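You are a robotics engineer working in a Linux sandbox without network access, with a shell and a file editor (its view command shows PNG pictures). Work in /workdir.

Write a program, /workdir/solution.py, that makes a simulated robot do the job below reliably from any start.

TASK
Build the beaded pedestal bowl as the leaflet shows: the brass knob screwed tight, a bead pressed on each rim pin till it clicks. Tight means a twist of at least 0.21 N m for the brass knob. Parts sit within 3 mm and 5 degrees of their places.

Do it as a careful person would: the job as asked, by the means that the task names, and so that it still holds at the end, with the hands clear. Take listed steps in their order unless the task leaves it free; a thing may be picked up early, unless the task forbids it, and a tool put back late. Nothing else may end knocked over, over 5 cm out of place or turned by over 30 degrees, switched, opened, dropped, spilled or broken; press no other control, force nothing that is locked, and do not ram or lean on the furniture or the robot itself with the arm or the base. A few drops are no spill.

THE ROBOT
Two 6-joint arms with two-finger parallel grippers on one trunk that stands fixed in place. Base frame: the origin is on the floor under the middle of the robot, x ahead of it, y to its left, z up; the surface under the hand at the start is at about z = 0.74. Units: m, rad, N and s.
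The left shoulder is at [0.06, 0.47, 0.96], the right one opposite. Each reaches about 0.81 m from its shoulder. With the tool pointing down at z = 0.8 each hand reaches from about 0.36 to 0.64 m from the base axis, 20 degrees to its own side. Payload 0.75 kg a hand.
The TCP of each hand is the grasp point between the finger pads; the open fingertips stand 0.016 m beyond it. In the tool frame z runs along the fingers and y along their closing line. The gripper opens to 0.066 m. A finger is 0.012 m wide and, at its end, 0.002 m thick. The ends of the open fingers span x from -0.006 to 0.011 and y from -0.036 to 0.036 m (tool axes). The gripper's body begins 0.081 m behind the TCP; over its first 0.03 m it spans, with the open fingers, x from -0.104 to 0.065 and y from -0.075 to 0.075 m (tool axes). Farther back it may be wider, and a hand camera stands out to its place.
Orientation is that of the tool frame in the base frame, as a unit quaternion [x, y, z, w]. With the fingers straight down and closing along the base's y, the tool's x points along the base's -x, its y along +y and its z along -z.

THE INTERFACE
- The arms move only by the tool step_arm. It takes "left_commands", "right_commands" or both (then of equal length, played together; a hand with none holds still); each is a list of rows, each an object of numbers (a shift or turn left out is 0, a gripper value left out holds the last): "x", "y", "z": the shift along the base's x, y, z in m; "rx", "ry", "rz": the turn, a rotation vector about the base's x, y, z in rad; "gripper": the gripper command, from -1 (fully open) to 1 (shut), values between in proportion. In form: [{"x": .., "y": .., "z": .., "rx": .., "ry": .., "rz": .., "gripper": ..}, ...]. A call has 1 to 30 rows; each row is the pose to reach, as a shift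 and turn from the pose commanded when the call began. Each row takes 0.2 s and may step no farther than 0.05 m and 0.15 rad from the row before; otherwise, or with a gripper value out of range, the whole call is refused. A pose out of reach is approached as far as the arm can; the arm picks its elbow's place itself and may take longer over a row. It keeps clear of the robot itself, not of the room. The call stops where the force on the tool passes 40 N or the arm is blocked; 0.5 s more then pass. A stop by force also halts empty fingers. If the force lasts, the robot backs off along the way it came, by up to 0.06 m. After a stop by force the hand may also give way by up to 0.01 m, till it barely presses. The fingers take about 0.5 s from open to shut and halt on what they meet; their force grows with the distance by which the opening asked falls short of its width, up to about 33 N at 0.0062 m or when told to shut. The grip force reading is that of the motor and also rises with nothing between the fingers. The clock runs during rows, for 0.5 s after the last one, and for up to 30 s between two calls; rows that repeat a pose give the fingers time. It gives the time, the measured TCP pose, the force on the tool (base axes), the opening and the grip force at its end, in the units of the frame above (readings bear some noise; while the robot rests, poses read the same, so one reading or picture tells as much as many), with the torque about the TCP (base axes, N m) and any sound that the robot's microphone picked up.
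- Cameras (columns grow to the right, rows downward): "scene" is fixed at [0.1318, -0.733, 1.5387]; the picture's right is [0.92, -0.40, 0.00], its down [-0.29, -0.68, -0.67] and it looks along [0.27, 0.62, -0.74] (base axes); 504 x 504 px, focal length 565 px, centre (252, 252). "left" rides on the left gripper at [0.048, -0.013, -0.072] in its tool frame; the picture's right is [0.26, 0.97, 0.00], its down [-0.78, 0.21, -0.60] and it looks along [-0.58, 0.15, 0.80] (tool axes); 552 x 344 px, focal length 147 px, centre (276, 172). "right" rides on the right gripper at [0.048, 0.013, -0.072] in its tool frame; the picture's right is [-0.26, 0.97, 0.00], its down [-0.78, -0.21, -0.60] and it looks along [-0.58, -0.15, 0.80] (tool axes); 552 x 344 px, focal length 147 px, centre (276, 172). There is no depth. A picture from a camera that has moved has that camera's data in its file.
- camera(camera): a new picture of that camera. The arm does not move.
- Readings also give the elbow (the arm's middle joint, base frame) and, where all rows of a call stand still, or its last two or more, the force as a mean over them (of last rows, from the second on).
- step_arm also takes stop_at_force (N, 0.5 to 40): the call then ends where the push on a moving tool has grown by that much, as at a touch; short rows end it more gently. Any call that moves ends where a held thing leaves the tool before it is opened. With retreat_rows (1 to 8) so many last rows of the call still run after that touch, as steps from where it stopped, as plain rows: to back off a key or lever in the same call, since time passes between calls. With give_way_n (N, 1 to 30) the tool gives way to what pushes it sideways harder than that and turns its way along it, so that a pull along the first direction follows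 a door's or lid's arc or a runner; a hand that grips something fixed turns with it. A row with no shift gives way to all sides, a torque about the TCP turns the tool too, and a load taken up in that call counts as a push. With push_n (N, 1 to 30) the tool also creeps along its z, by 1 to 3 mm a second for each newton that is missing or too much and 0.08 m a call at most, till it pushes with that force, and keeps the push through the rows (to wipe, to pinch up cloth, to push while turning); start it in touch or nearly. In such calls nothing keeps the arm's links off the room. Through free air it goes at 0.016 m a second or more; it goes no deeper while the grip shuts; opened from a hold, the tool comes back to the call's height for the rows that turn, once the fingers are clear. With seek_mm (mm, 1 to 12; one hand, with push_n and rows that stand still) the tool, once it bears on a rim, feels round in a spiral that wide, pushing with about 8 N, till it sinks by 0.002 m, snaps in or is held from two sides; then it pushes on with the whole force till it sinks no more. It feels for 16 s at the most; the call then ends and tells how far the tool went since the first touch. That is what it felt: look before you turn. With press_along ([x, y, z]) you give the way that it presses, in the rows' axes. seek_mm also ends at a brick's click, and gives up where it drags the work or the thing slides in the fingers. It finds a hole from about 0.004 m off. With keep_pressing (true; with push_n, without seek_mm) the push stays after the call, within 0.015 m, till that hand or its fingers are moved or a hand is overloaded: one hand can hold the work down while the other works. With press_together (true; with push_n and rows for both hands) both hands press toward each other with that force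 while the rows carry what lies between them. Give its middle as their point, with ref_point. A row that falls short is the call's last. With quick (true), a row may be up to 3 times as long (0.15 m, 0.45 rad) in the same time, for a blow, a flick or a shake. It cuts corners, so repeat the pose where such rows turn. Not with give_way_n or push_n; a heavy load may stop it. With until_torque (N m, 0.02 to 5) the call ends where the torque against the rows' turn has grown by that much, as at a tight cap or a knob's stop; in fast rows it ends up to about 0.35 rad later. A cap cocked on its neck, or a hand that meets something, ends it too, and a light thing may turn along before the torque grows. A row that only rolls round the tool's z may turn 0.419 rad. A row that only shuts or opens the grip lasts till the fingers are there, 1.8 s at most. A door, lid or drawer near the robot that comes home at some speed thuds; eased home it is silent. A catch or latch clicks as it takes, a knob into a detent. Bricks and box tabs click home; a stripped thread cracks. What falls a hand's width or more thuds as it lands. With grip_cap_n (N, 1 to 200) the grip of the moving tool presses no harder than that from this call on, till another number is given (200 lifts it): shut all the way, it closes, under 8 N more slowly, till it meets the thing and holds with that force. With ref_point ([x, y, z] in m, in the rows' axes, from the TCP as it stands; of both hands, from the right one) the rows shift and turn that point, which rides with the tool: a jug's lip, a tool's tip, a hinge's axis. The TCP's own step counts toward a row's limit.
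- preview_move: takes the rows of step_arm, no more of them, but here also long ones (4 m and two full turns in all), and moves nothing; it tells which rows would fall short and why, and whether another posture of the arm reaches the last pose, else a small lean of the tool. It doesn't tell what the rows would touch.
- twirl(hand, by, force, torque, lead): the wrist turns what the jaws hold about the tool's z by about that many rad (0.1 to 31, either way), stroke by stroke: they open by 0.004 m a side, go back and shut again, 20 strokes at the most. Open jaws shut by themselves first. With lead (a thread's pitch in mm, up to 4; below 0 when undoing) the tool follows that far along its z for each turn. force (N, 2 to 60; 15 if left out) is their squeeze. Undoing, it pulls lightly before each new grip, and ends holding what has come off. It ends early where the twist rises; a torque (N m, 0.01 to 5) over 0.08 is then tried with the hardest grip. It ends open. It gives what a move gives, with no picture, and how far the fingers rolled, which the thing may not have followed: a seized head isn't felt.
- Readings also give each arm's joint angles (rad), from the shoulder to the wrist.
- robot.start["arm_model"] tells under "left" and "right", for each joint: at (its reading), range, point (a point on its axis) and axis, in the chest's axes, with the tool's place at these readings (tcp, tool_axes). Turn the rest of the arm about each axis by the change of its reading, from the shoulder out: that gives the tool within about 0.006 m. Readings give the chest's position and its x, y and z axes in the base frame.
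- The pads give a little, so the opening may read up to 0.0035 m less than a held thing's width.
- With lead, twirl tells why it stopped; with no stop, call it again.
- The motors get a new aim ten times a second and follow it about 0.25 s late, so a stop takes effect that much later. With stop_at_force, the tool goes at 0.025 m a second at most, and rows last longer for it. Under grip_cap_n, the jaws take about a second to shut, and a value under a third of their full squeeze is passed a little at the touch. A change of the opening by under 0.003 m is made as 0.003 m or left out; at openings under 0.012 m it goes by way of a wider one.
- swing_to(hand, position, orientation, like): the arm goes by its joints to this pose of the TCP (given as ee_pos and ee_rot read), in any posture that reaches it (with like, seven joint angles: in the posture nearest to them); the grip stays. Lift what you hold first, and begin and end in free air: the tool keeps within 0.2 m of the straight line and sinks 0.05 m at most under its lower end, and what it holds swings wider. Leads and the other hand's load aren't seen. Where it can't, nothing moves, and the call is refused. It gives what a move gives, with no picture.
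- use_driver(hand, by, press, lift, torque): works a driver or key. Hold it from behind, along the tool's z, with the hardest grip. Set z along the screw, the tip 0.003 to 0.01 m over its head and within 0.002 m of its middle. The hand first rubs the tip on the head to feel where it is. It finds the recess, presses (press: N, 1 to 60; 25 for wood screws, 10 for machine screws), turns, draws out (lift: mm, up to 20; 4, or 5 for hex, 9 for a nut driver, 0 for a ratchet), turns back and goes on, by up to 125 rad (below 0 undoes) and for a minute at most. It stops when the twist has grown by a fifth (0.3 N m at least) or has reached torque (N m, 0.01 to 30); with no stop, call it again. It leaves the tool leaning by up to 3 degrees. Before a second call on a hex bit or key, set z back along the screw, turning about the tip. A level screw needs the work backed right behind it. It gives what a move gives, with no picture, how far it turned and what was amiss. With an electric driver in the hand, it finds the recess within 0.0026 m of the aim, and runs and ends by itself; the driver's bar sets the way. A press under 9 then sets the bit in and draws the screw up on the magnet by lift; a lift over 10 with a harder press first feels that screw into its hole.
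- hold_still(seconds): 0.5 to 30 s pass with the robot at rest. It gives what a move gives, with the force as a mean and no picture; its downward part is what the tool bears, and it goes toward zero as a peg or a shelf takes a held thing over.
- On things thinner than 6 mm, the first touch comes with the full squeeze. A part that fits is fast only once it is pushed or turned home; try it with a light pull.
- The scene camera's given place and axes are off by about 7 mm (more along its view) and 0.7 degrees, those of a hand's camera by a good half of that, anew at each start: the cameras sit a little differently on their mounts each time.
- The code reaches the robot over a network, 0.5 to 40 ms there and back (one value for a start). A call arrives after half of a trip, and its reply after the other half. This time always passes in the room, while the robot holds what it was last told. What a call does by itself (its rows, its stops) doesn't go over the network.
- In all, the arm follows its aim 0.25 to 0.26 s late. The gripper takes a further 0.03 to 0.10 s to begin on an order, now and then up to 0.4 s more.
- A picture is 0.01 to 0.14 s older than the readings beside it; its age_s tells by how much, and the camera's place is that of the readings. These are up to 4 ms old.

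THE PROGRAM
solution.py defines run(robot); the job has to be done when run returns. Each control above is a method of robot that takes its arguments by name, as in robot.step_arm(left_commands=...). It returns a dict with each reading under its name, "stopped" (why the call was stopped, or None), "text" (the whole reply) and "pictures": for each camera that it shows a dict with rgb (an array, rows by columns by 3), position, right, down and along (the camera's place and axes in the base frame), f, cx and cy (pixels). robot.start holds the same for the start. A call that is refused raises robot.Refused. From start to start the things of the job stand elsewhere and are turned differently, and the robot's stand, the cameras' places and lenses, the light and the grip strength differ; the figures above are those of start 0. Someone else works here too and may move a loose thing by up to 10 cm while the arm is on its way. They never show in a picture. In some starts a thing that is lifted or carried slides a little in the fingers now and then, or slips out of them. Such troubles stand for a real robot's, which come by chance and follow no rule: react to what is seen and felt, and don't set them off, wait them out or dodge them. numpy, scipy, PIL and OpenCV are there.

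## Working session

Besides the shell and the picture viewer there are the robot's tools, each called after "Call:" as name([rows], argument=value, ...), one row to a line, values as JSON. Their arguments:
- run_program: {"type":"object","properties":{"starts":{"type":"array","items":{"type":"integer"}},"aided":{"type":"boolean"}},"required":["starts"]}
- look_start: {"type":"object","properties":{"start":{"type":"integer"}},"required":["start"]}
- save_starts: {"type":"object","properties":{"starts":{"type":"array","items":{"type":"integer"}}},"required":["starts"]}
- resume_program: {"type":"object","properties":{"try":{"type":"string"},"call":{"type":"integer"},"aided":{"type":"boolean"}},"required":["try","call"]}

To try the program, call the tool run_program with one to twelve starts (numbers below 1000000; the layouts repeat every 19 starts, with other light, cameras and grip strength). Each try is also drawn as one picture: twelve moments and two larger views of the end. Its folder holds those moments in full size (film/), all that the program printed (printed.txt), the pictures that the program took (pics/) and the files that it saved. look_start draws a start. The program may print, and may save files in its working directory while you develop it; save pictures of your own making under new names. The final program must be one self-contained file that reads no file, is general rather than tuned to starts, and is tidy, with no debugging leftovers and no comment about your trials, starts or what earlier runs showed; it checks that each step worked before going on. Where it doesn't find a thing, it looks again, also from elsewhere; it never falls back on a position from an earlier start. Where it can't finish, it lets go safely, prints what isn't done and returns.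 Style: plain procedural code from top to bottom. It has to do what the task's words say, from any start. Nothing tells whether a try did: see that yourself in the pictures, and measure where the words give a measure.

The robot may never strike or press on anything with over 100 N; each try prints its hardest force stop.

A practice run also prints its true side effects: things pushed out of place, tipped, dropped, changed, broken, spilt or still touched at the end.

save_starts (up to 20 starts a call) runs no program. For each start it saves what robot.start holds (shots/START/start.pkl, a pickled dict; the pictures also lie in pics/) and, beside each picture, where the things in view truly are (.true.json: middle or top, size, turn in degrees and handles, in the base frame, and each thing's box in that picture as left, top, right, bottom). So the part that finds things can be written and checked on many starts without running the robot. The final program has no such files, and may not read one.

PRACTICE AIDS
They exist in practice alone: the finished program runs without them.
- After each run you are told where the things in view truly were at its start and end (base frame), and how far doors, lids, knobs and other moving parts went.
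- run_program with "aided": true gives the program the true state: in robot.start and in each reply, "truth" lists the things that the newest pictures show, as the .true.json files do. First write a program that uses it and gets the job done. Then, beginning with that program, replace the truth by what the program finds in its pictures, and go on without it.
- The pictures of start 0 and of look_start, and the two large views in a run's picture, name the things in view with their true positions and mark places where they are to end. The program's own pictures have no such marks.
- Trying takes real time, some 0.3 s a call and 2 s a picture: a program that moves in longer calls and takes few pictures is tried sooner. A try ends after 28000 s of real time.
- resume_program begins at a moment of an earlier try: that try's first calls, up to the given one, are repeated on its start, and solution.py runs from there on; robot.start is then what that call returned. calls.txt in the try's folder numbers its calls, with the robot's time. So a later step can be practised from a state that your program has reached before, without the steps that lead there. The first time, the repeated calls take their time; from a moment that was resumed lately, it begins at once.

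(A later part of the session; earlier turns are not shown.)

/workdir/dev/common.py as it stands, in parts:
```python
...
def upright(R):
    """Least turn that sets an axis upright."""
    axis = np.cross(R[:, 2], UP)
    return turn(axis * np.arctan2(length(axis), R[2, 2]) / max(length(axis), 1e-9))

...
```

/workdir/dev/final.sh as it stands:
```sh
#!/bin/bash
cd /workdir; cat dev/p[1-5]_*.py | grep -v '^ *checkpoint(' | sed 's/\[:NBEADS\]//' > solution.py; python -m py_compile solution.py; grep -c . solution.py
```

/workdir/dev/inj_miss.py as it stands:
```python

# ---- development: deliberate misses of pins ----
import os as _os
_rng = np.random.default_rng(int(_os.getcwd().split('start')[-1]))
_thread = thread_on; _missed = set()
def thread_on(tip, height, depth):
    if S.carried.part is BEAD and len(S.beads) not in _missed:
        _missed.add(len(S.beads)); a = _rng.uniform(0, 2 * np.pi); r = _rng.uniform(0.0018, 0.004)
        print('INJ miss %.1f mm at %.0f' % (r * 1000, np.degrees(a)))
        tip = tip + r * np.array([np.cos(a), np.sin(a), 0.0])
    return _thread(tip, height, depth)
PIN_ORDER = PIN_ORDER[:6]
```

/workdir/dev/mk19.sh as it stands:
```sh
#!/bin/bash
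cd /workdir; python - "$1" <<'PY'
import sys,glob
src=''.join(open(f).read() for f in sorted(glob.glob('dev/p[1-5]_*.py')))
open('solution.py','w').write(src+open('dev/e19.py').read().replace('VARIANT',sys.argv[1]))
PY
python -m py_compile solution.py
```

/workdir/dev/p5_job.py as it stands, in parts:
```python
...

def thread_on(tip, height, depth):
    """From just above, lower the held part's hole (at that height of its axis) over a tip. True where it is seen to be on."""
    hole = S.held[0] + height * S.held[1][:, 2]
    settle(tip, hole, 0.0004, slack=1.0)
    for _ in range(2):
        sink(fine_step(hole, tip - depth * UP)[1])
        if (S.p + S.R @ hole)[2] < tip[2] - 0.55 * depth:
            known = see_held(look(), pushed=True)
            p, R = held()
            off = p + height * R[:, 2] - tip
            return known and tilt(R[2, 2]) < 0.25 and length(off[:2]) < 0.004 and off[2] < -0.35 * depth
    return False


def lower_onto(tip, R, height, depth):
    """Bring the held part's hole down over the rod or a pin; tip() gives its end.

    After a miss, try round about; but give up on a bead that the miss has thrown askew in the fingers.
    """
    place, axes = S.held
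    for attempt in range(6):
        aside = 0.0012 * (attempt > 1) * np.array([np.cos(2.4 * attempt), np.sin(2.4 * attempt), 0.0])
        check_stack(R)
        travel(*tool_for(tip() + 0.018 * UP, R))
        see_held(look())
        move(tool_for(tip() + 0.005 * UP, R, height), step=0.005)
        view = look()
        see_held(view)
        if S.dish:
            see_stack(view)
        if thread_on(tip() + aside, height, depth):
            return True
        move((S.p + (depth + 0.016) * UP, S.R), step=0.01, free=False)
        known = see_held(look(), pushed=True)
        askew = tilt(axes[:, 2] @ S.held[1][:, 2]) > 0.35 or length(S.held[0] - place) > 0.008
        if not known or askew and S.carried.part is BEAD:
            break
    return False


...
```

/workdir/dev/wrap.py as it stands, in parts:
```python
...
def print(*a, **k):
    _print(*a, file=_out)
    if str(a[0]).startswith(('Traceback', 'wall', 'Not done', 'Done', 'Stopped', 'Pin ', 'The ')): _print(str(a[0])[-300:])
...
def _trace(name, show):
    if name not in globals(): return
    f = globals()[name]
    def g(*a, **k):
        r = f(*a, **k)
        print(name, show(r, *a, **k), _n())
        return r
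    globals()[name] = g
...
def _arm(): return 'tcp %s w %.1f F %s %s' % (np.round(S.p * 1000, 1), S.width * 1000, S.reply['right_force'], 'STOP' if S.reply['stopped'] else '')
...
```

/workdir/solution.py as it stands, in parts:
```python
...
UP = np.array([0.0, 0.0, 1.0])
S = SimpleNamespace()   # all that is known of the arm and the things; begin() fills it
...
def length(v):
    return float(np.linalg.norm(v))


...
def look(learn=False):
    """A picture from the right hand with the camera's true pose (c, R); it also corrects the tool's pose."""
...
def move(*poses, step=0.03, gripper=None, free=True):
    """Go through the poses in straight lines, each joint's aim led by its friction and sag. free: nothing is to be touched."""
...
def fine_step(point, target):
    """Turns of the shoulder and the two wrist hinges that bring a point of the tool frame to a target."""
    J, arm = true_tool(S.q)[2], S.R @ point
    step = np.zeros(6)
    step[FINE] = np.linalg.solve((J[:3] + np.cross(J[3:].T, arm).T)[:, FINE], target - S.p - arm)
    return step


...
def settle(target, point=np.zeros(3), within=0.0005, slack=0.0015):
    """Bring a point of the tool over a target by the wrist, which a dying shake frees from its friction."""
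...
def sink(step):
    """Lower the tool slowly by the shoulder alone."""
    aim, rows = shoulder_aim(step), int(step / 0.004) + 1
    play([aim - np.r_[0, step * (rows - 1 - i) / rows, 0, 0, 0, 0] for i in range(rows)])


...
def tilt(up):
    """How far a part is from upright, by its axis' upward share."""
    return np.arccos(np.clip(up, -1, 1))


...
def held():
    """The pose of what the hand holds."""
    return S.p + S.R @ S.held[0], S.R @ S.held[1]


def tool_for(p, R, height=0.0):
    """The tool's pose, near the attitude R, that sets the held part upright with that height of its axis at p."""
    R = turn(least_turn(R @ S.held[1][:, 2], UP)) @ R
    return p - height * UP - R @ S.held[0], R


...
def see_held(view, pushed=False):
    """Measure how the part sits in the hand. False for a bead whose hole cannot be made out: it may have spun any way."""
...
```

Call:
resume_program(try="048_start502", call=404, aided=true)

```text
start 502: the program ran to its end; ended at 684 s after 9 calls; force stops 0; side effects: pb bead7 is still touched; picture: runs/049_start502/film.png
truly, at the start (base frame, m): marble plinth middle [0.444, -0.169, 0.801], turned -87.0 degrees; flared foot middle [0.303, -0.051, 0.772], turned -87.0 degrees; wooden collar middle [0.293, -0.146, 0.759], turned -87.0 degrees; fluted dish middle [0.432, 0.086, 0.781], turned -87.0 degrees; brass knob middle [0.296, -0.226, 0.756], turned -87.0 degrees; rim bead middle [0.311, -0.316, 0.766], turned -87.0 degrees; rim bead middle [0.313, -0.367, 0.766], turned -87.0 degrees; rim bead middle [0.316, -0.419, 0.766], turned -87.0 degrees; rim bead middle [0.318, -0.471, 0.766], turned -87.0 degrees; rim bead middle [0.381, -0.312, 0.766], turned -87.0 degrees; rim bead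 middle [0.383, -0.364, 0.766], turned -87.0 degrees; rim bead middle [0.386, -0.416, 0.766], turned -87.0 degrees; rim bead middle [0.388, -0.468, 0.766], turned -87.0 degrees; rim bead middle [0.451, -0.309, 0.766], turned -87.0 degrees; rim bead middle [0.453, -0.361, 0.766], turned -87.0 degrees; rim bead middle [0.456, -0.413, 0.766], turned -87.0 degrees
truly, at the end (base frame, m): marble plinth middle [0.443, -0.171, 0.801], turned -89.0 degrees; flared foot middle [0.443, -0.172, 0.79], turned -89.0 degrees; wooden collar middle [0.443, -0.171, 0.829], turned -89.0 degrees; fluted dish middle [0.443, -0.171, 0.877], turned -90.0 degrees; brass knob middle [0.443, -0.171, 0.856], turned -78.0 degrees; rim bead middle [0.311, -0.316, 0.766], turned -87.0 degrees; rim bead middle [0.313, -0.368, 0.766], turned -87.0 degrees; rim bead middle [0.444, -0.25, 0.909], turned -92.0 degrees; rim bead middle [0.522, -0.171, 0.909], turned -149.0 degrees; rim bead middle [0.381, -0.312, 0.766], turned -87.0 degrees; rim bead middle [0.383, -0.364, 0.766], turned -87.0 degrees; rim bead middle [0.51, -0.134, 0.951], turned -101.0 degrees; rim bead middle [0.443, -0.092, 0.909], turned -103.0 degrees; rim bead middle [0.451, -0.309, 0.766], turned -87.0 degrees; rim bead middle [0.453, -0.361, 0.766], turned -87.0 degrees; rim bead middle [0.456, -0.413, 0.766], turned -87.0 degrees
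start tilt 14 tcp [ 510.4 -132.8  919.7] F [-4.0, -2.4, 9.3] plinth [ 443. -171.  801.] t0 | dish [ 443. -171.  877.] t0 | bead [ 512. -129.  918.] t17
backed tcp [ 508.3 -137.2  931.3] F [1.6, 0.9, -4.9] plinth [ 443. -171.  801.] t0 | dish [ 443. -171.  877.] t0 | bead [ 513. -134.  933.] t3
up tcp [ 505.8 -137.7  948.8] F [-0.2, 1.1, -4.4] plinth [ 443. -171.  801.] t0 | dish [ 443. -171.  877.] t0 | bead [ 510. -134.  951.] t4
```

```bash
cd /workdir && dev/mk19.sh "move((S.p + 0.027 * UP, S.R), step=0.01, free=False)"
```

```text
(no output)
```

Call:
resume_program(try="048_start502", call=404, aided=true)

```text
start 502: the program ran to its end; ended at 683 s after 9 calls; force stops 0; side effects: pb bead7 is still touched; picture: runs/050_start502/film.png
truly, at the start (base frame, m): marble plinth middle [0.444, -0.169, 0.801], turned -87.0 degrees; flared foot middle [0.303, -0.051, 0.772], turned -87.0 degrees; wooden collar middle [0.293, -0.146, 0.759], turned -87.0 degrees; fluted dish middle [0.432, 0.086, 0.781], turned -87.0 degrees; brass knob middle [0.296, -0.226, 0.756], turned -87.0 degrees; rim bead middle [0.311, -0.316, 0.766], turned -87.0 degrees; rim bead middle [0.313, -0.367, 0.766], turned -87.0 degrees; rim bead middle [0.316, -0.419, 0.766], turned -87.0 degrees; rim bead middle [0.318, -0.471, 0.766], turned -87.0 degrees; rim bead middle [0.381, -0.312, 0.766], turned -87.0 degrees; rim bead middle [0.383, -0.364, 0.766], turned -87.0 degrees; rim bead middle [0.386, -0.416, 0.766], turned -87.0 degrees; rim bead middle [0.388, -0.468, 0.766], turned -87.0 degrees; rim bead middle [0.451, -0.309, 0.766], turned -87.0 degrees; rim bead middle [0.453, -0.361, 0.766], turned -87.0 degrees; rim bead middle [0.456,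 -0.413, 0.766], turned -87.0 degrees
truly, at the end (base frame, m): marble plinth middle [0.461, -0.161, 0.814], turned -84.0 degrees; flared foot middle [0.463, -0.16, 0.803], turned -84.0 degrees; fluted dish middle [0.447, -0.173, 0.888], turned -85.0 degrees; brass knob middle [0.451, -0.17, 0.867], turned -74.0 degrees; rim bead middle [0.311, -0.316, 0.766], turned -87.0 degrees; rim bead middle [0.313, -0.368, 0.766], turned -87.0 degrees; rim bead middle [0.448, -0.256, 0.907], turned -88.0 degrees; rim bead middle [0.518, -0.174, 0.934], turned -145.0 degrees; rim bead middle [0.381, -0.312, 0.766], turned -87.0 degrees; rim bead middle [0.383, -0.364, 0.766], turned -87.0 degrees; rim bead middle [0.505, -0.136, 0.947], turned -101.0 degrees; rim bead middle [0.434, -0.1, 0.93], turned -98.0 degrees; rim bead middle [0.451, -0.309, 0.766], turned -87.0 degrees; rim bead middle [0.453, -0.361, 0.766], turned -87.0 degrees; rim bead middle [0.456, -0.413, 0.766], turned -87.0 degrees; bowl project board middle [0.394, -0.171, 0.751], turned -87.0 degrees
start tilt 14 tcp [ 510.4 -132.8  919.6] F [-4.0, -2.9, 8.5] plinth [ 443. -171.  801.] t0 | dish [ 443. -171.  877.] t0 | bead [ 512. -129.  918.] t17
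backed tcp [ 506.6 -136.7  932.9] F [-6.8, -3.6, -8.8] plinth [ 448. -169.  807.] t5 | dish [ 443. -173.  882.] t5 | bead [ 508. -133.  930.] t10
up tcp [ 503.8 -140.1  950.4] F [-8.6, -5.1, -11.2] plinth [ 461. -161.  814.] t14 | dish [ 447. -173.  888.] t14 | bead [ 505. -136.  947.] t4
```

```bash
cd /workdir && python - <<'EOF'
f='dev/p5_job.py'; s=open(f).read()
old=s[s.index('def thread_on('):s.index('def lower_onto(')]
new='''def thread_on(tip, height, depth):
    """From just above, lower the held part's hole (at that height of its axis) over a tip. True where it is seen to be on."""
    hole = S.held[0] + height * S.held[1][:, 2]
    settle(tip, hole, 0.0004, slack=1.0)
    for _ in range(2):
        sink(fine_step(hole, tip - depth * UP)[1])
        sunk = (S.p + S.R @ hole)[2] < tip[2] - 0.55 * depth
        if sunk:
            break
    known = see_held(look(), pushed=True)
    p, R = held()
    off = p + height * R[:, 2] - tip
    return sunk and known and tilt(R[2, 2]) < 0.25 and length(off[:2]) < 0.004 and off[2] < -0.35 * depth


def back_off(height, rise):
    """Lift the held part off a tip. Caught on it askew, it would pull the bowl along, so it is first turned upright."""
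    p, R = held()
    p, R = tool_for(p + height * R[:, 2], S.R, height) if tilt(R[2, 2]) < 0.5 else (S.p, S.R)
    move((p + 0.002 * UP, R), (p + rise * UP, R), step=0.01, free=False)


'''
s=s.replace(old,new)
old="        move((S.p + (depth + 0.016) * UP, S.R), step=0.01, free=False)\n"
assert old in s
s=s.replace(old,"        back_off(height, depth + 0.016)\n")
open(f,'w').write(s)
EOF
sed -i 's/_rng.uniform(0.0018, 0.004)/_rng.uniform(0.0016, 0.003)/' dev/inj_miss.py
cat >> dev/inj_miss.py <<'EOF'
_trace('back_off', lambda r, *a: _arm())
EOF
cat dev/p[1-9]_*.py dev/wrap.py dev/inj_miss.py > solution.py && python -m py_compile solution.py && echo ok
```

```text
ok
```

Call:
run_program(starts=[502,507,400,402,403,405])

```text
start 502: the program ran to its end; ended at 1344 s after 774 calls; force stops 0; side effects: none; picture: runs/051_start502/film.png
truly, at the start (base frame, m): marble plinth middle [0.444, -0.169, 0.801], turned -87.0 degrees; flared foot middle [0.303, -0.051, 0.772], turned -87.0 degrees; wooden collar middle [0.293, -0.146, 0.759], turned -87.0 degrees; fluted dish middle [0.432, 0.086, 0.781], turned -87.0 degrees; brass knob middle [0.296, -0.226, 0.756], turned -87.0 degrees; rim bead middle [0.311, -0.316, 0.766], turned -87.0 degrees; rim bead middle [0.313, -0.367, 0.766], turned -87.0 degrees; rim bead middle [0.316, -0.419, 0.766], turned -87.0 degrees; rim bead middle [0.318, -0.471, 0.766], turned -87.0 degrees; rim bead middle [0.381, -0.312, 0.766], turned -87.0 degrees; rim bead middle [0.383, -0.364, 0.766], turned -87.0 degrees; rim bead middle [0.386, -0.416, 0.766], turned -87.0 degrees; rim bead middle [0.388, -0.468, 0.766], turned -87.0 degrees; rim bead middle [0.451, -0.309, 0.766], turned -87.0 degrees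; rim bead middle [0.453, -0.361, 0.766], turned -87.0 degrees; rim bead middle [0.456, -0.413, 0.766], turned -87.0 degrees
truly, at the end (base frame, m): marble plinth middle [0.443, -0.171, 0.801], turned -88.0 degrees; flared foot middle [0.443, -0.17, 0.79], turned -88.0 degrees; wooden collar middle [0.443, -0.171, 0.829], turned -89.0 degrees; fluted dish middle [0.443, -0.171, 0.877], turned -88.0 degrees; brass knob middle [0.443, -0.171, 0.856], turned -77.0 degrees; rim bead middle [0.311, -0.316, 0.766], turned -87.0 degrees; rim bead middle [0.313, -0.368, 0.766], turned -87.0 degrees; rim bead middle [0.522, -0.168, 0.909], turned -164.0 degrees; rim bead middle [0.381, -0.312, 0.766], turned -87.0 degrees; rim bead middle [0.383, -0.364, 0.766], turned -87.0 degrees; rim bead middle [0.51, -0.129, 0.909], turned -89.0 degrees; rim bead middle [0.44, -0.092, 0.909], turned -100.0 degrees; rim bead middle [0.451, -0.309, 0.766], turned -87.0 degrees; rim bead middle [0.453, -0.361, 0.766], turned -87.0 degrees; rim bead middle [0.48, -0.101, 0.909], turned -163.0 degrees; rim bead middle [0.364, -0.175, 0.909], turned -87.0 degrees
Not done: bead 5, bead 6, bead 8, bead 9, bead 11, bead 12
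wall 2114 cpu 113

start 507: the program ran to its end; ended at 760 s after 473 calls; force stops 0; side effects: none; picture: runs/051_start507/film.png
truly, at the start (base frame, m): marble plinth middle [0.453, -0.147, 0.801], turned -90.0 degrees; flared foot middle [0.318, -0.022, 0.772], turned -90.0 degrees; wooden collar middle [0.303, -0.117, 0.759], turned -90.0 degrees; fluted dish middle [0.453, 0.108, 0.781], turned -90.0 degrees; brass knob middle [0.303, -0.197, 0.756], turned -90.0 degrees; rim bead middle [0.313, -0.287, 0.766], turned -90.0 degrees; rim bead middle [0.313, -0.339, 0.766], turned -90.0 degrees; rim bead middle [0.313, -0.391, 0.766], turned -90.0 degrees; rim bead middle [0.313, -0.443, 0.766], turned -90.0 degrees; rim bead middle [0.383, -0.287, 0.766], turned -90.0 degrees; rim bead middle [0.383, -0.339, 0.766], turned -90.0 degrees; rim bead middle [0.383, -0.391, 0.766], turned -90.0 degrees; rim bead middle [0.383, -0.443, 0.766], turned -90.0 degrees; rim bead middle [0.453, -0.287, 0.766], turned -90.0 degrees; rim bead middle [0.453, -0.339, 0.766], turned -90.0 degrees; rim bead middle [0.453, -0.391, 0.766], turned -90.0 degrees
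truly, at the end (base frame, m): marble plinth middle [0.451, -0.148, 0.801], turned -90.0 degrees; flared foot middle [0.451, -0.148, 0.79], turned -90.0 degrees; wooden collar middle [0.451, -0.148, 0.829], turned -89.0 degrees; fluted dish middle [0.451, -0.148, 0.877], turned -90.0 degrees; brass knob middle [0.451, -0.148, 0.856], turned -66.0 degrees; rim bead middle [0.313, -0.287, 0.766], turned -90.0 degrees; rim bead middle [0.313, -0.339, 0.766], turned -90.0 degrees; rim bead middle [0.45, -0.227, 0.909], turned -91.0 degrees; rim bead middle [0.53, -0.148, 0.909], turned -142.0 degrees; rim bead middle [0.383, -0.287, 0.766], turned -90.0 degrees; rim bead middle [0.383, -0.339, 0.766], turned -90.0 degrees; rim bead middle [0.519, -0.109, 0.909], turned -123.0 degrees; rim bead middle [0.451, -0.069, 0.909], turned -136.0 degrees; rim bead middle [0.453, -0.287, 0.766], turned -90.0 degrees; rim bead middle [0.453, -0.339, 0.766], turned -90.0 degrees; rim bead middle [0.49, -0.08, 0.909], turned 167.0 degrees
Not done: bead 5, bead 6, bead 8, bead 9, bead 11, bead 12
wall 1432 cpu 47

start 400: the program ran to its end; ended at 1056 s after 634 calls; force stops 0; side effects: none; picture: runs/051_start400/film.png
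truly, at the start (base frame, m): marble plinth middle [0.453, -0.147, 0.801], turned -90.0 degrees; flared foot middle [0.318, -0.022, 0.772], turned -90.0 degrees; wooden collar middle [0.303, -0.117, 0.759], turned -90.0 degrees; fluted dish middle [0.453, 0.108, 0.781], turned -90.0 degrees; brass knob middle [0.303, -0.197, 0.756], turned -90.0 degrees; rim bead middle [0.313, -0.287, 0.766], turned -90.0 degrees; rim bead middle [0.313, -0.339, 0.766], turned -90.0 degrees; rim bead middle [0.313, -0.391, 0.766], turned -90.0 degrees; rim bead middle [0.313, -0.443, 0.766], turned -90.0 degrees; rim bead middle [0.383, -0.287, 0.766], turned -90.0 degrees; rim bead middle [0.383, -0.339, 0.766], turned -90.0 degrees; rim bead middle [0.383, -0.391, 0.766], turned -90.0 degrees; rim bead middle [0.383, -0.443, 0.766], turned -90.0 degrees; rim bead middle [0.453, -0.287, 0.766], turned -90.0 degrees; rim bead middle [0.453, -0.339, 0.766], turned -90.0 degrees; rim bead middle [0.453, -0.391, 0.766], turned -90.0 degrees
truly, at the end (base frame, m): marble plinth middle [0.449, -0.148, 0.801], turned -91.0 degrees; flared foot middle [0.449, -0.148, 0.79], turned -91.0 degrees; wooden collar middle [0.45, -0.148, 0.829], turned -91.0 degrees; fluted dish middle [0.449, -0.148, 0.877], turned -93.0 degrees; brass knob middle [0.449, -0.148, 0.856], turned -61.0 degrees; rim bead middle [0.313, -0.287, 0.766], turned -90.0 degrees; rim bead middle [0.313, -0.339, 0.766], turned -90.0 degrees; rim bead middle [0.445, -0.227, 0.909], turned -83.0 degrees; rim bead middle [0.528, -0.152, 0.909], turned -156.0 degrees; rim bead middle [0.383, -0.287, 0.766], turned -90.0 degrees; rim bead middle [0.383, -0.339, 0.766], turned -90.0 degrees; rim bead middle [0.519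, -0.112, 0.909], turned -103.0 degrees; rim bead middle [0.453, -0.069, 0.909], turned -137.0 degrees; rim bead middle [0.453, -0.287, 0.766], turned -90.0 degrees; rim bead middle [0.453, -0.339, 0.766], turned -90.0 degrees; rim bead middle [0.492, -0.082, 0.909], turned 179.0 degrees
Not done: bead 5, bead 6, bead 8, bead 9, bead 11, bead 12
wall 1894 cpu 89

start 402: the program ran to its end; ended at 1249 s after 714 calls; force stops 0; side effects: none; picture: runs/051_start402/film.png
truly, at the start (base frame, m): marble plinth middle [0.449, -0.132, 0.801], turned -88.0 degrees; flared foot middle [0.31, -0.011, 0.772], turned -88.0 degrees; wooden collar middle [0.298, -0.106, 0.759], turned -88.0 degrees; fluted dish middle [0.441, 0.123, 0.781], turned -88.0 degrees; brass knob middle [0.3, -0.186, 0.756], turned -88.0 degrees; rim bead middle [0.313, -0.276, 0.766], turned -88.0 degrees; rim bead middle [0.314, -0.328, 0.766], turned -88.0 degrees; rim bead middle [0.316, -0.38, 0.766], turned -88.0 degrees; rim bead middle [0.317, -0.432, 0.766], turned -88.0 degrees; rim bead middle [0.383, -0.274, 0.766], turned -88.0 degrees; rim bead middle [0.384, -0.326, 0.766], turned -88.0 degrees; rim bead middle [0.386, -0.378, 0.766], turned -88.0 degrees; rim bead middle [0.387, -0.43, 0.766], turned -88.0 degrees; rim bead middle [0.453, -0.272, 0.766], turned -88.0 degrees; rim bead middle [0.454, -0.324, 0.766], turned -88.0 degrees; rim bead middle [0.456, -0.376, 0.766], turned -88.0 degrees
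truly, at the end (base frame, m): marble plinth middle [0.448, -0.134, 0.801], turned -90.0 degrees; flared foot middle [0.449, -0.134, 0.79], turned -90.0 degrees; wooden collar middle [0.448, -0.135, 0.829], turned -90.0 degrees; fluted dish middle [0.448, -0.135, 0.877], turned -91.0 degrees; brass knob middle [0.448, -0.134, 0.856], turned -64.0 degrees; rim bead middle [0.313, -0.276, 0.766], turned -88.0 degrees; rim bead middle [0.314, -0.328, 0.766], turned -88.0 degrees; rim bead middle [0.447, -0.214, 0.909], turned 45.0 degrees; rim bead middle [0.527, -0.136, 0.909], turned 29.0 degrees; rim bead middle [0.383, -0.274, 0.766], turned -88.0 degrees; rim bead middle [0.384, -0.326, 0.766], turned -88.0 degrees; rim bead middle [0.517, -0.097, 0.909], turned -123.0 degrees; rim bead middle [0.45, -0.056, 0.909], turned -136.0 degrees; rim bead middle [0.453, -0.272, 0.766], turned -88.0 degrees; rim bead middle [0.454, -0.324, 0.766], turned -88.0 degrees; rim bead middle [0.489, -0.067, 0.909], turned 142.0 degrees
Not done: bead 5, bead 6, bead 8, bead 9, bead 11, bead 12
wall 2076 cpu 98

start 403: the program ran to its end; ended at 1417 s after 812 calls; force stops 0; side effects: none; picture: runs/051_start403/film.png
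truly, at the start (base frame, m): marble plinth middle [0.453, -0.16, 0.801], turned -89.0 degrees; flared foot middle [0.316, -0.037, 0.772], turned -89.0 degrees; wooden collar middle [0.303, -0.132, 0.759], turned -89.0 degrees; fluted dish middle [0.449, 0.095, 0.781], turned -89.0 degrees; brass knob middle [0.304, -0.212, 0.756], turned -89.0 degrees; rim bead middle [0.315, -0.302, 0.766], turned -89.0 degrees; rim bead middle [0.316, -0.354, 0.766], turned -89.0 degrees; rim bead middle [0.317, -0.406, 0.766], turned -89.0 degrees; rim bead middle [0.318, -0.458, 0.766], turned -89.0 degrees; rim bead middle [0.385, -0.301, 0.766], turned -89.0 degrees; rim bead middle [0.386, -0.353, 0.766], turned -89.0 degrees; rim bead middle [0.387, -0.405, 0.766], turned -89.0 degrees; rim bead middle [0.388, -0.457, 0.766], turned -89.0 degrees; rim bead middle [0.455, -0.3, 0.766], turned -89.0 degrees; rim bead middle [0.456, -0.352, 0.766], turned -89.0 degrees; rim bead middle [0.457, -0.404, 0.766], turned -89.0 degrees
truly, at the end (base frame, m): marble plinth middle [0.45, -0.161, 0.801], turned -90.0 degrees; flared foot middle [0.45, -0.16, 0.79], turned -90.0 degrees; wooden collar middle [0.45, -0.16, 0.829], turned -91.0 degrees; fluted dish middle [0.45, -0.16, 0.877], turned -92.0 degrees; brass knob middle [0.45, -0.161, 0.856], turned -65.0 degrees; rim bead middle [0.315, -0.302, 0.766], turned -89.0 degrees; rim bead middle [0.316, -0.354, 0.766], turned -89.0 degrees; rim bead middle [0.448, -0.239, 0.909], turned -71.0 degrees; rim bead middle [0.529, -0.162, 0.909], turned 45.0 degrees; rim bead middle [0.385, -0.301, 0.766], turned -89.0 degrees; rim bead middle [0.386, -0.353, 0.766], turned -89.0 degrees; rim bead middle [0.52, -0.122, 0.909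], turned -103.0 degrees; rim bead middle [0.453, -0.081, 0.909], turned 19.0 degrees; rim bead middle [0.455, -0.3, 0.766], turned -89.0 degrees; rim bead middle [0.456, -0.352, 0.766], turned -89.0 degrees; rim bead middle [0.492, -0.093, 0.909], turned -179.0 degrees
Not done: bead 5, bead 6, bead 8, bead 9, bead 11, bead 12
wall 2247 cpu 126

start 405: the program ran to its end; ended at 1107 s after 648 calls; force stops 0; side effects: none; picture: runs/051_start405/film.png
truly, at the start (base frame, m): marble plinth middle [0.453, -0.147, 0.801], turned -90.0 degrees; flared foot middle [0.318, -0.022, 0.772], turned -90.0 degrees; wooden collar middle [0.303, -0.117, 0.759], turned -90.0 degrees; fluted dish middle [0.453, 0.108, 0.781], turned -90.0 degrees; brass knob middle [0.303, -0.197, 0.756], turned -90.0 degrees; rim bead middle [0.313, -0.287, 0.766], turned -90.0 degrees; rim bead middle [0.313, -0.339, 0.766], turned -90.0 degrees; rim bead middle [0.313, -0.391, 0.766], turned -90.0 degrees; rim bead middle [0.313, -0.443, 0.766], turned -90.0 degrees; rim bead middle [0.383, -0.287, 0.766], turned -90.0 degrees; rim bead middle [0.383, -0.339, 0.766], turned -90.0 degrees; rim bead middle [0.383, -0.391, 0.766], turned -90.0 degrees; rim bead middle [0.383, -0.443, 0.766], turned -90.0 degrees; rim bead middle [0.453, -0.287, 0.766], turned -90.0 degrees; rim bead middle [0.453, -0.339, 0.766], turned -90.0 degrees; rim bead middle [0.453, -0.391, 0.766], turned -90.0 degrees
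truly, at the end (base frame, m): marble plinth middle [0.454, -0.151, 0.801], turned -89.0 degrees; flared foot middle [0.454, -0.151, 0.79], turned -89.0 degrees; wooden collar middle [0.453, -0.151, 0.829], turned -89.0 degrees; fluted dish middle [0.453, -0.151, 0.877], turned -89.0 degrees; brass knob middle [0.454, -0.151, 0.856], turned -63.0 degrees; rim bead middle [0.313, -0.287, 0.766], turned -90.0 degrees; rim bead middle [0.313, -0.339, 0.766], turned -90.0 degrees; rim bead middle [0.454, -0.23, 0.909], turned 43.0 degrees; rim bead middle [0.532, -0.149, 0.909], turned -149.0 degrees; rim bead middle [0.383, -0.287, 0.766], turned -90.0 degrees; rim bead middle [0.383, -0.339, 0.766], turned -90.0 degrees; rim bead middle [0.521, -0.11, 0.909], turned -72.0 degrees; rim bead middle [0.451, -0.072, 0.909], turned -133.0 degrees; rim bead middle [0.453, -0.287, 0.766], turned -90.0 degrees; rim bead middle [0.453, -0.339, 0.766], turned -90.0 degrees; rim bead middle [0.491, -0.082, 0.909], turned -162.0 degrees
Not done: bead 5, bead 6, bead 8, bead 9, bead 11, bead 12
wall 1935 cpu 85
```

```bash
cd /workdir && for s in 502 507 400 402 403 405; do t=runs/051_start$s/trace.txt; echo "$s misses $(grep -c '^INJ' $t) not-on $(grep -c '^thread_on False' $t) set-aside $(grep -c '^plan_rest' $t) thuds $(grep -c thud $t) snaps $(grep -c snap $t) $(grep '^tighten' $t | cut -c1-12 | tr '\n' ' ')"; grep -B1 '^thread_on False' $t | grep see_held | sed 's/ last.*//' | sed 's/^/      /'; done; dev/final.sh && mkdir -p dev/bak052 && cp dev/p[1-5]_*.py dev/bak052/ && cp solution.py dev/final052.txt && diff dev/final048.txt solution.py; grep -n "checkpoint\|open(\|pickle\|truth" solution.py; python - <<'EOF'
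import ast,builtins
src=open('/workdir/solution.py').read(); tree=ast.parse(src)
names=[n.id for n in ast.walk(tree) if isinstance(n,ast.Name) and isinstance(n.ctx,ast.Load)]
top=[n.name for n in tree.body if isinstance(n,(ast.FunctionDef,ast.ClassDef))]+[t.id for n in tree.body if isinstance(n,ast.Assign) for x in n.targets for t in ast.walk(x) if isinstance(t,ast.Name)]
print('unused',[t for t in top if t not in names])
bound=set(top)|{n.id for n in ast.walk(tree) if isinstance(n,ast.Name) and isinstance(n.ctx,ast.Store)}|{a.arg for a in ast.walk(tree) if isinstance(a,ast.arg)}|{n.name for n in ast.walk(tree) if isinstance(n,(ast.FunctionDef,ast.ExceptHandler))}|{(a.asname or a.name) for n in ast.walk(tree) if isinstance(n,(ast.Import,ast.ImportFrom)) for a in n.names}|set(dir(builtins))
print('undefined',set(names)-bound)
EOF
```

```text
502 misses 6 not-on 1 set-aside 7 thuds 0 snaps 6 tighten 0.36 
      see_held True held [4.4 0.3 8.9] tilt [ 13.9 -18. ]
507 misses 6 not-on 1 set-aside 0 thuds 0 snaps 6 tighten 0.29 
      see_held True held [-0.5 -0.3 17.3] tilt [ 3.  -2.7]
400 misses 6 not-on 2 set-aside 4 thuds 0 snaps 6 tighten 0.33 
      see_held True held [-5.1 -0.6  9.9] tilt [20.2 44.8]
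      see_held True held [-5.6 -0.2  9.4] tilt [-35.8  32.7]
402 misses 6 not-on 3 set-aside 6 thuds 0 snaps 6 tighten 0.30 
      see_held False held [ 2.5 -0.2 16. ] tilt [1.2 0. ]
      see_held True held [ 2.  -2.8  8.3] tilt [17.3  3.6]
      see_held True held [-3.9 -2.4  8.5] tilt [ 47.8 -15.2]
403 misses 6 not-on 6 set-aside 7 thuds 0 snaps 6 tighten 0.33 
      see_held True held [-5.9 -0.2 13.5] tilt [10.6 39.8]
      see_held False held [ 0.8 -0.4 17.6] tilt [ 2.2 -0.8]
      see_held True held [-3.8 -0.7 15.3] tilt [ 7.2 21.5]
      see_held True held [ 5.2 -3.2 18.8] tilt [ 32.3 -11.7]
      see_held True held [-1.8 -2.9 16.2] tilt [14.9  7.6]
      see_held True held [-1.6 -0.2 20.3] tilt [0.2 0.4]
405 misses 6 not-on 3 set-aside 4 thuds 0 snaps 6 tighten 0.29 
      see_held True held [-4.4  1.7  6.6] tilt [-42.7  24.8]
      see_held False held [ 0.5 -0.2 14.7] tilt [ 1.  -0.1]
      see_held True held [-3.8 -0.2 13.2] tilt [ 1.6 23. ]
1279
1335,1340c1335,1348
<         if (S.p + S.R @ hole)[2] < tip[2] - 0.55 * depth:
<             known = see_held(look(), pushed=True)
<             p, R = held()
<             off = p + height * R[:, 2] - tip
<             return known and tilt(R[2, 2]) < 0.25 and length(off[:2]) < 0.004 and off[2] < -0.35 * depth
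<     return False
---
>         sunk = (S.p + S.R @ hole)[2] < tip[2] - 0.55 * depth
>         if sunk:
>             break
>     known = see_held(look(), pushed=True)
>     p, R = held()
>     off = p + height * R[:, 2] - tip
>     return sunk and known and tilt(R[2, 2]) < 0.25 and length(off[:2]) < 0.004 and off[2] < -0.35 * depth
> 
> 
> def back_off(height, rise):
>     """Lift the held part off a tip. Caught on it askew, it would pull the bowl along, so it is first turned upright."""
>     p, R = held()
>     p, R = tool_for(p + height * R[:, 2], S.R, height) if tilt(R[2, 2]) < 0.5 else (S.p, S.R)
>     move((p + 0.002 * UP, R), (p + rise * UP, R), step=0.01, free=False)
1361c1369
<         move((S.p + (depth + 0.016) * UP, S.R), step=0.01, free=False)
---
>         back_off(height, depth + 0.016)
unused ['run']
undefined set()
```

```bash
cd /workdir && cmp solution.py dev/final052.txt && wc -l solution.py && python -c "import ast;ast.parse(open('solution.py').read());print('ok')"
```

```text
1583 solution.py
ok
```

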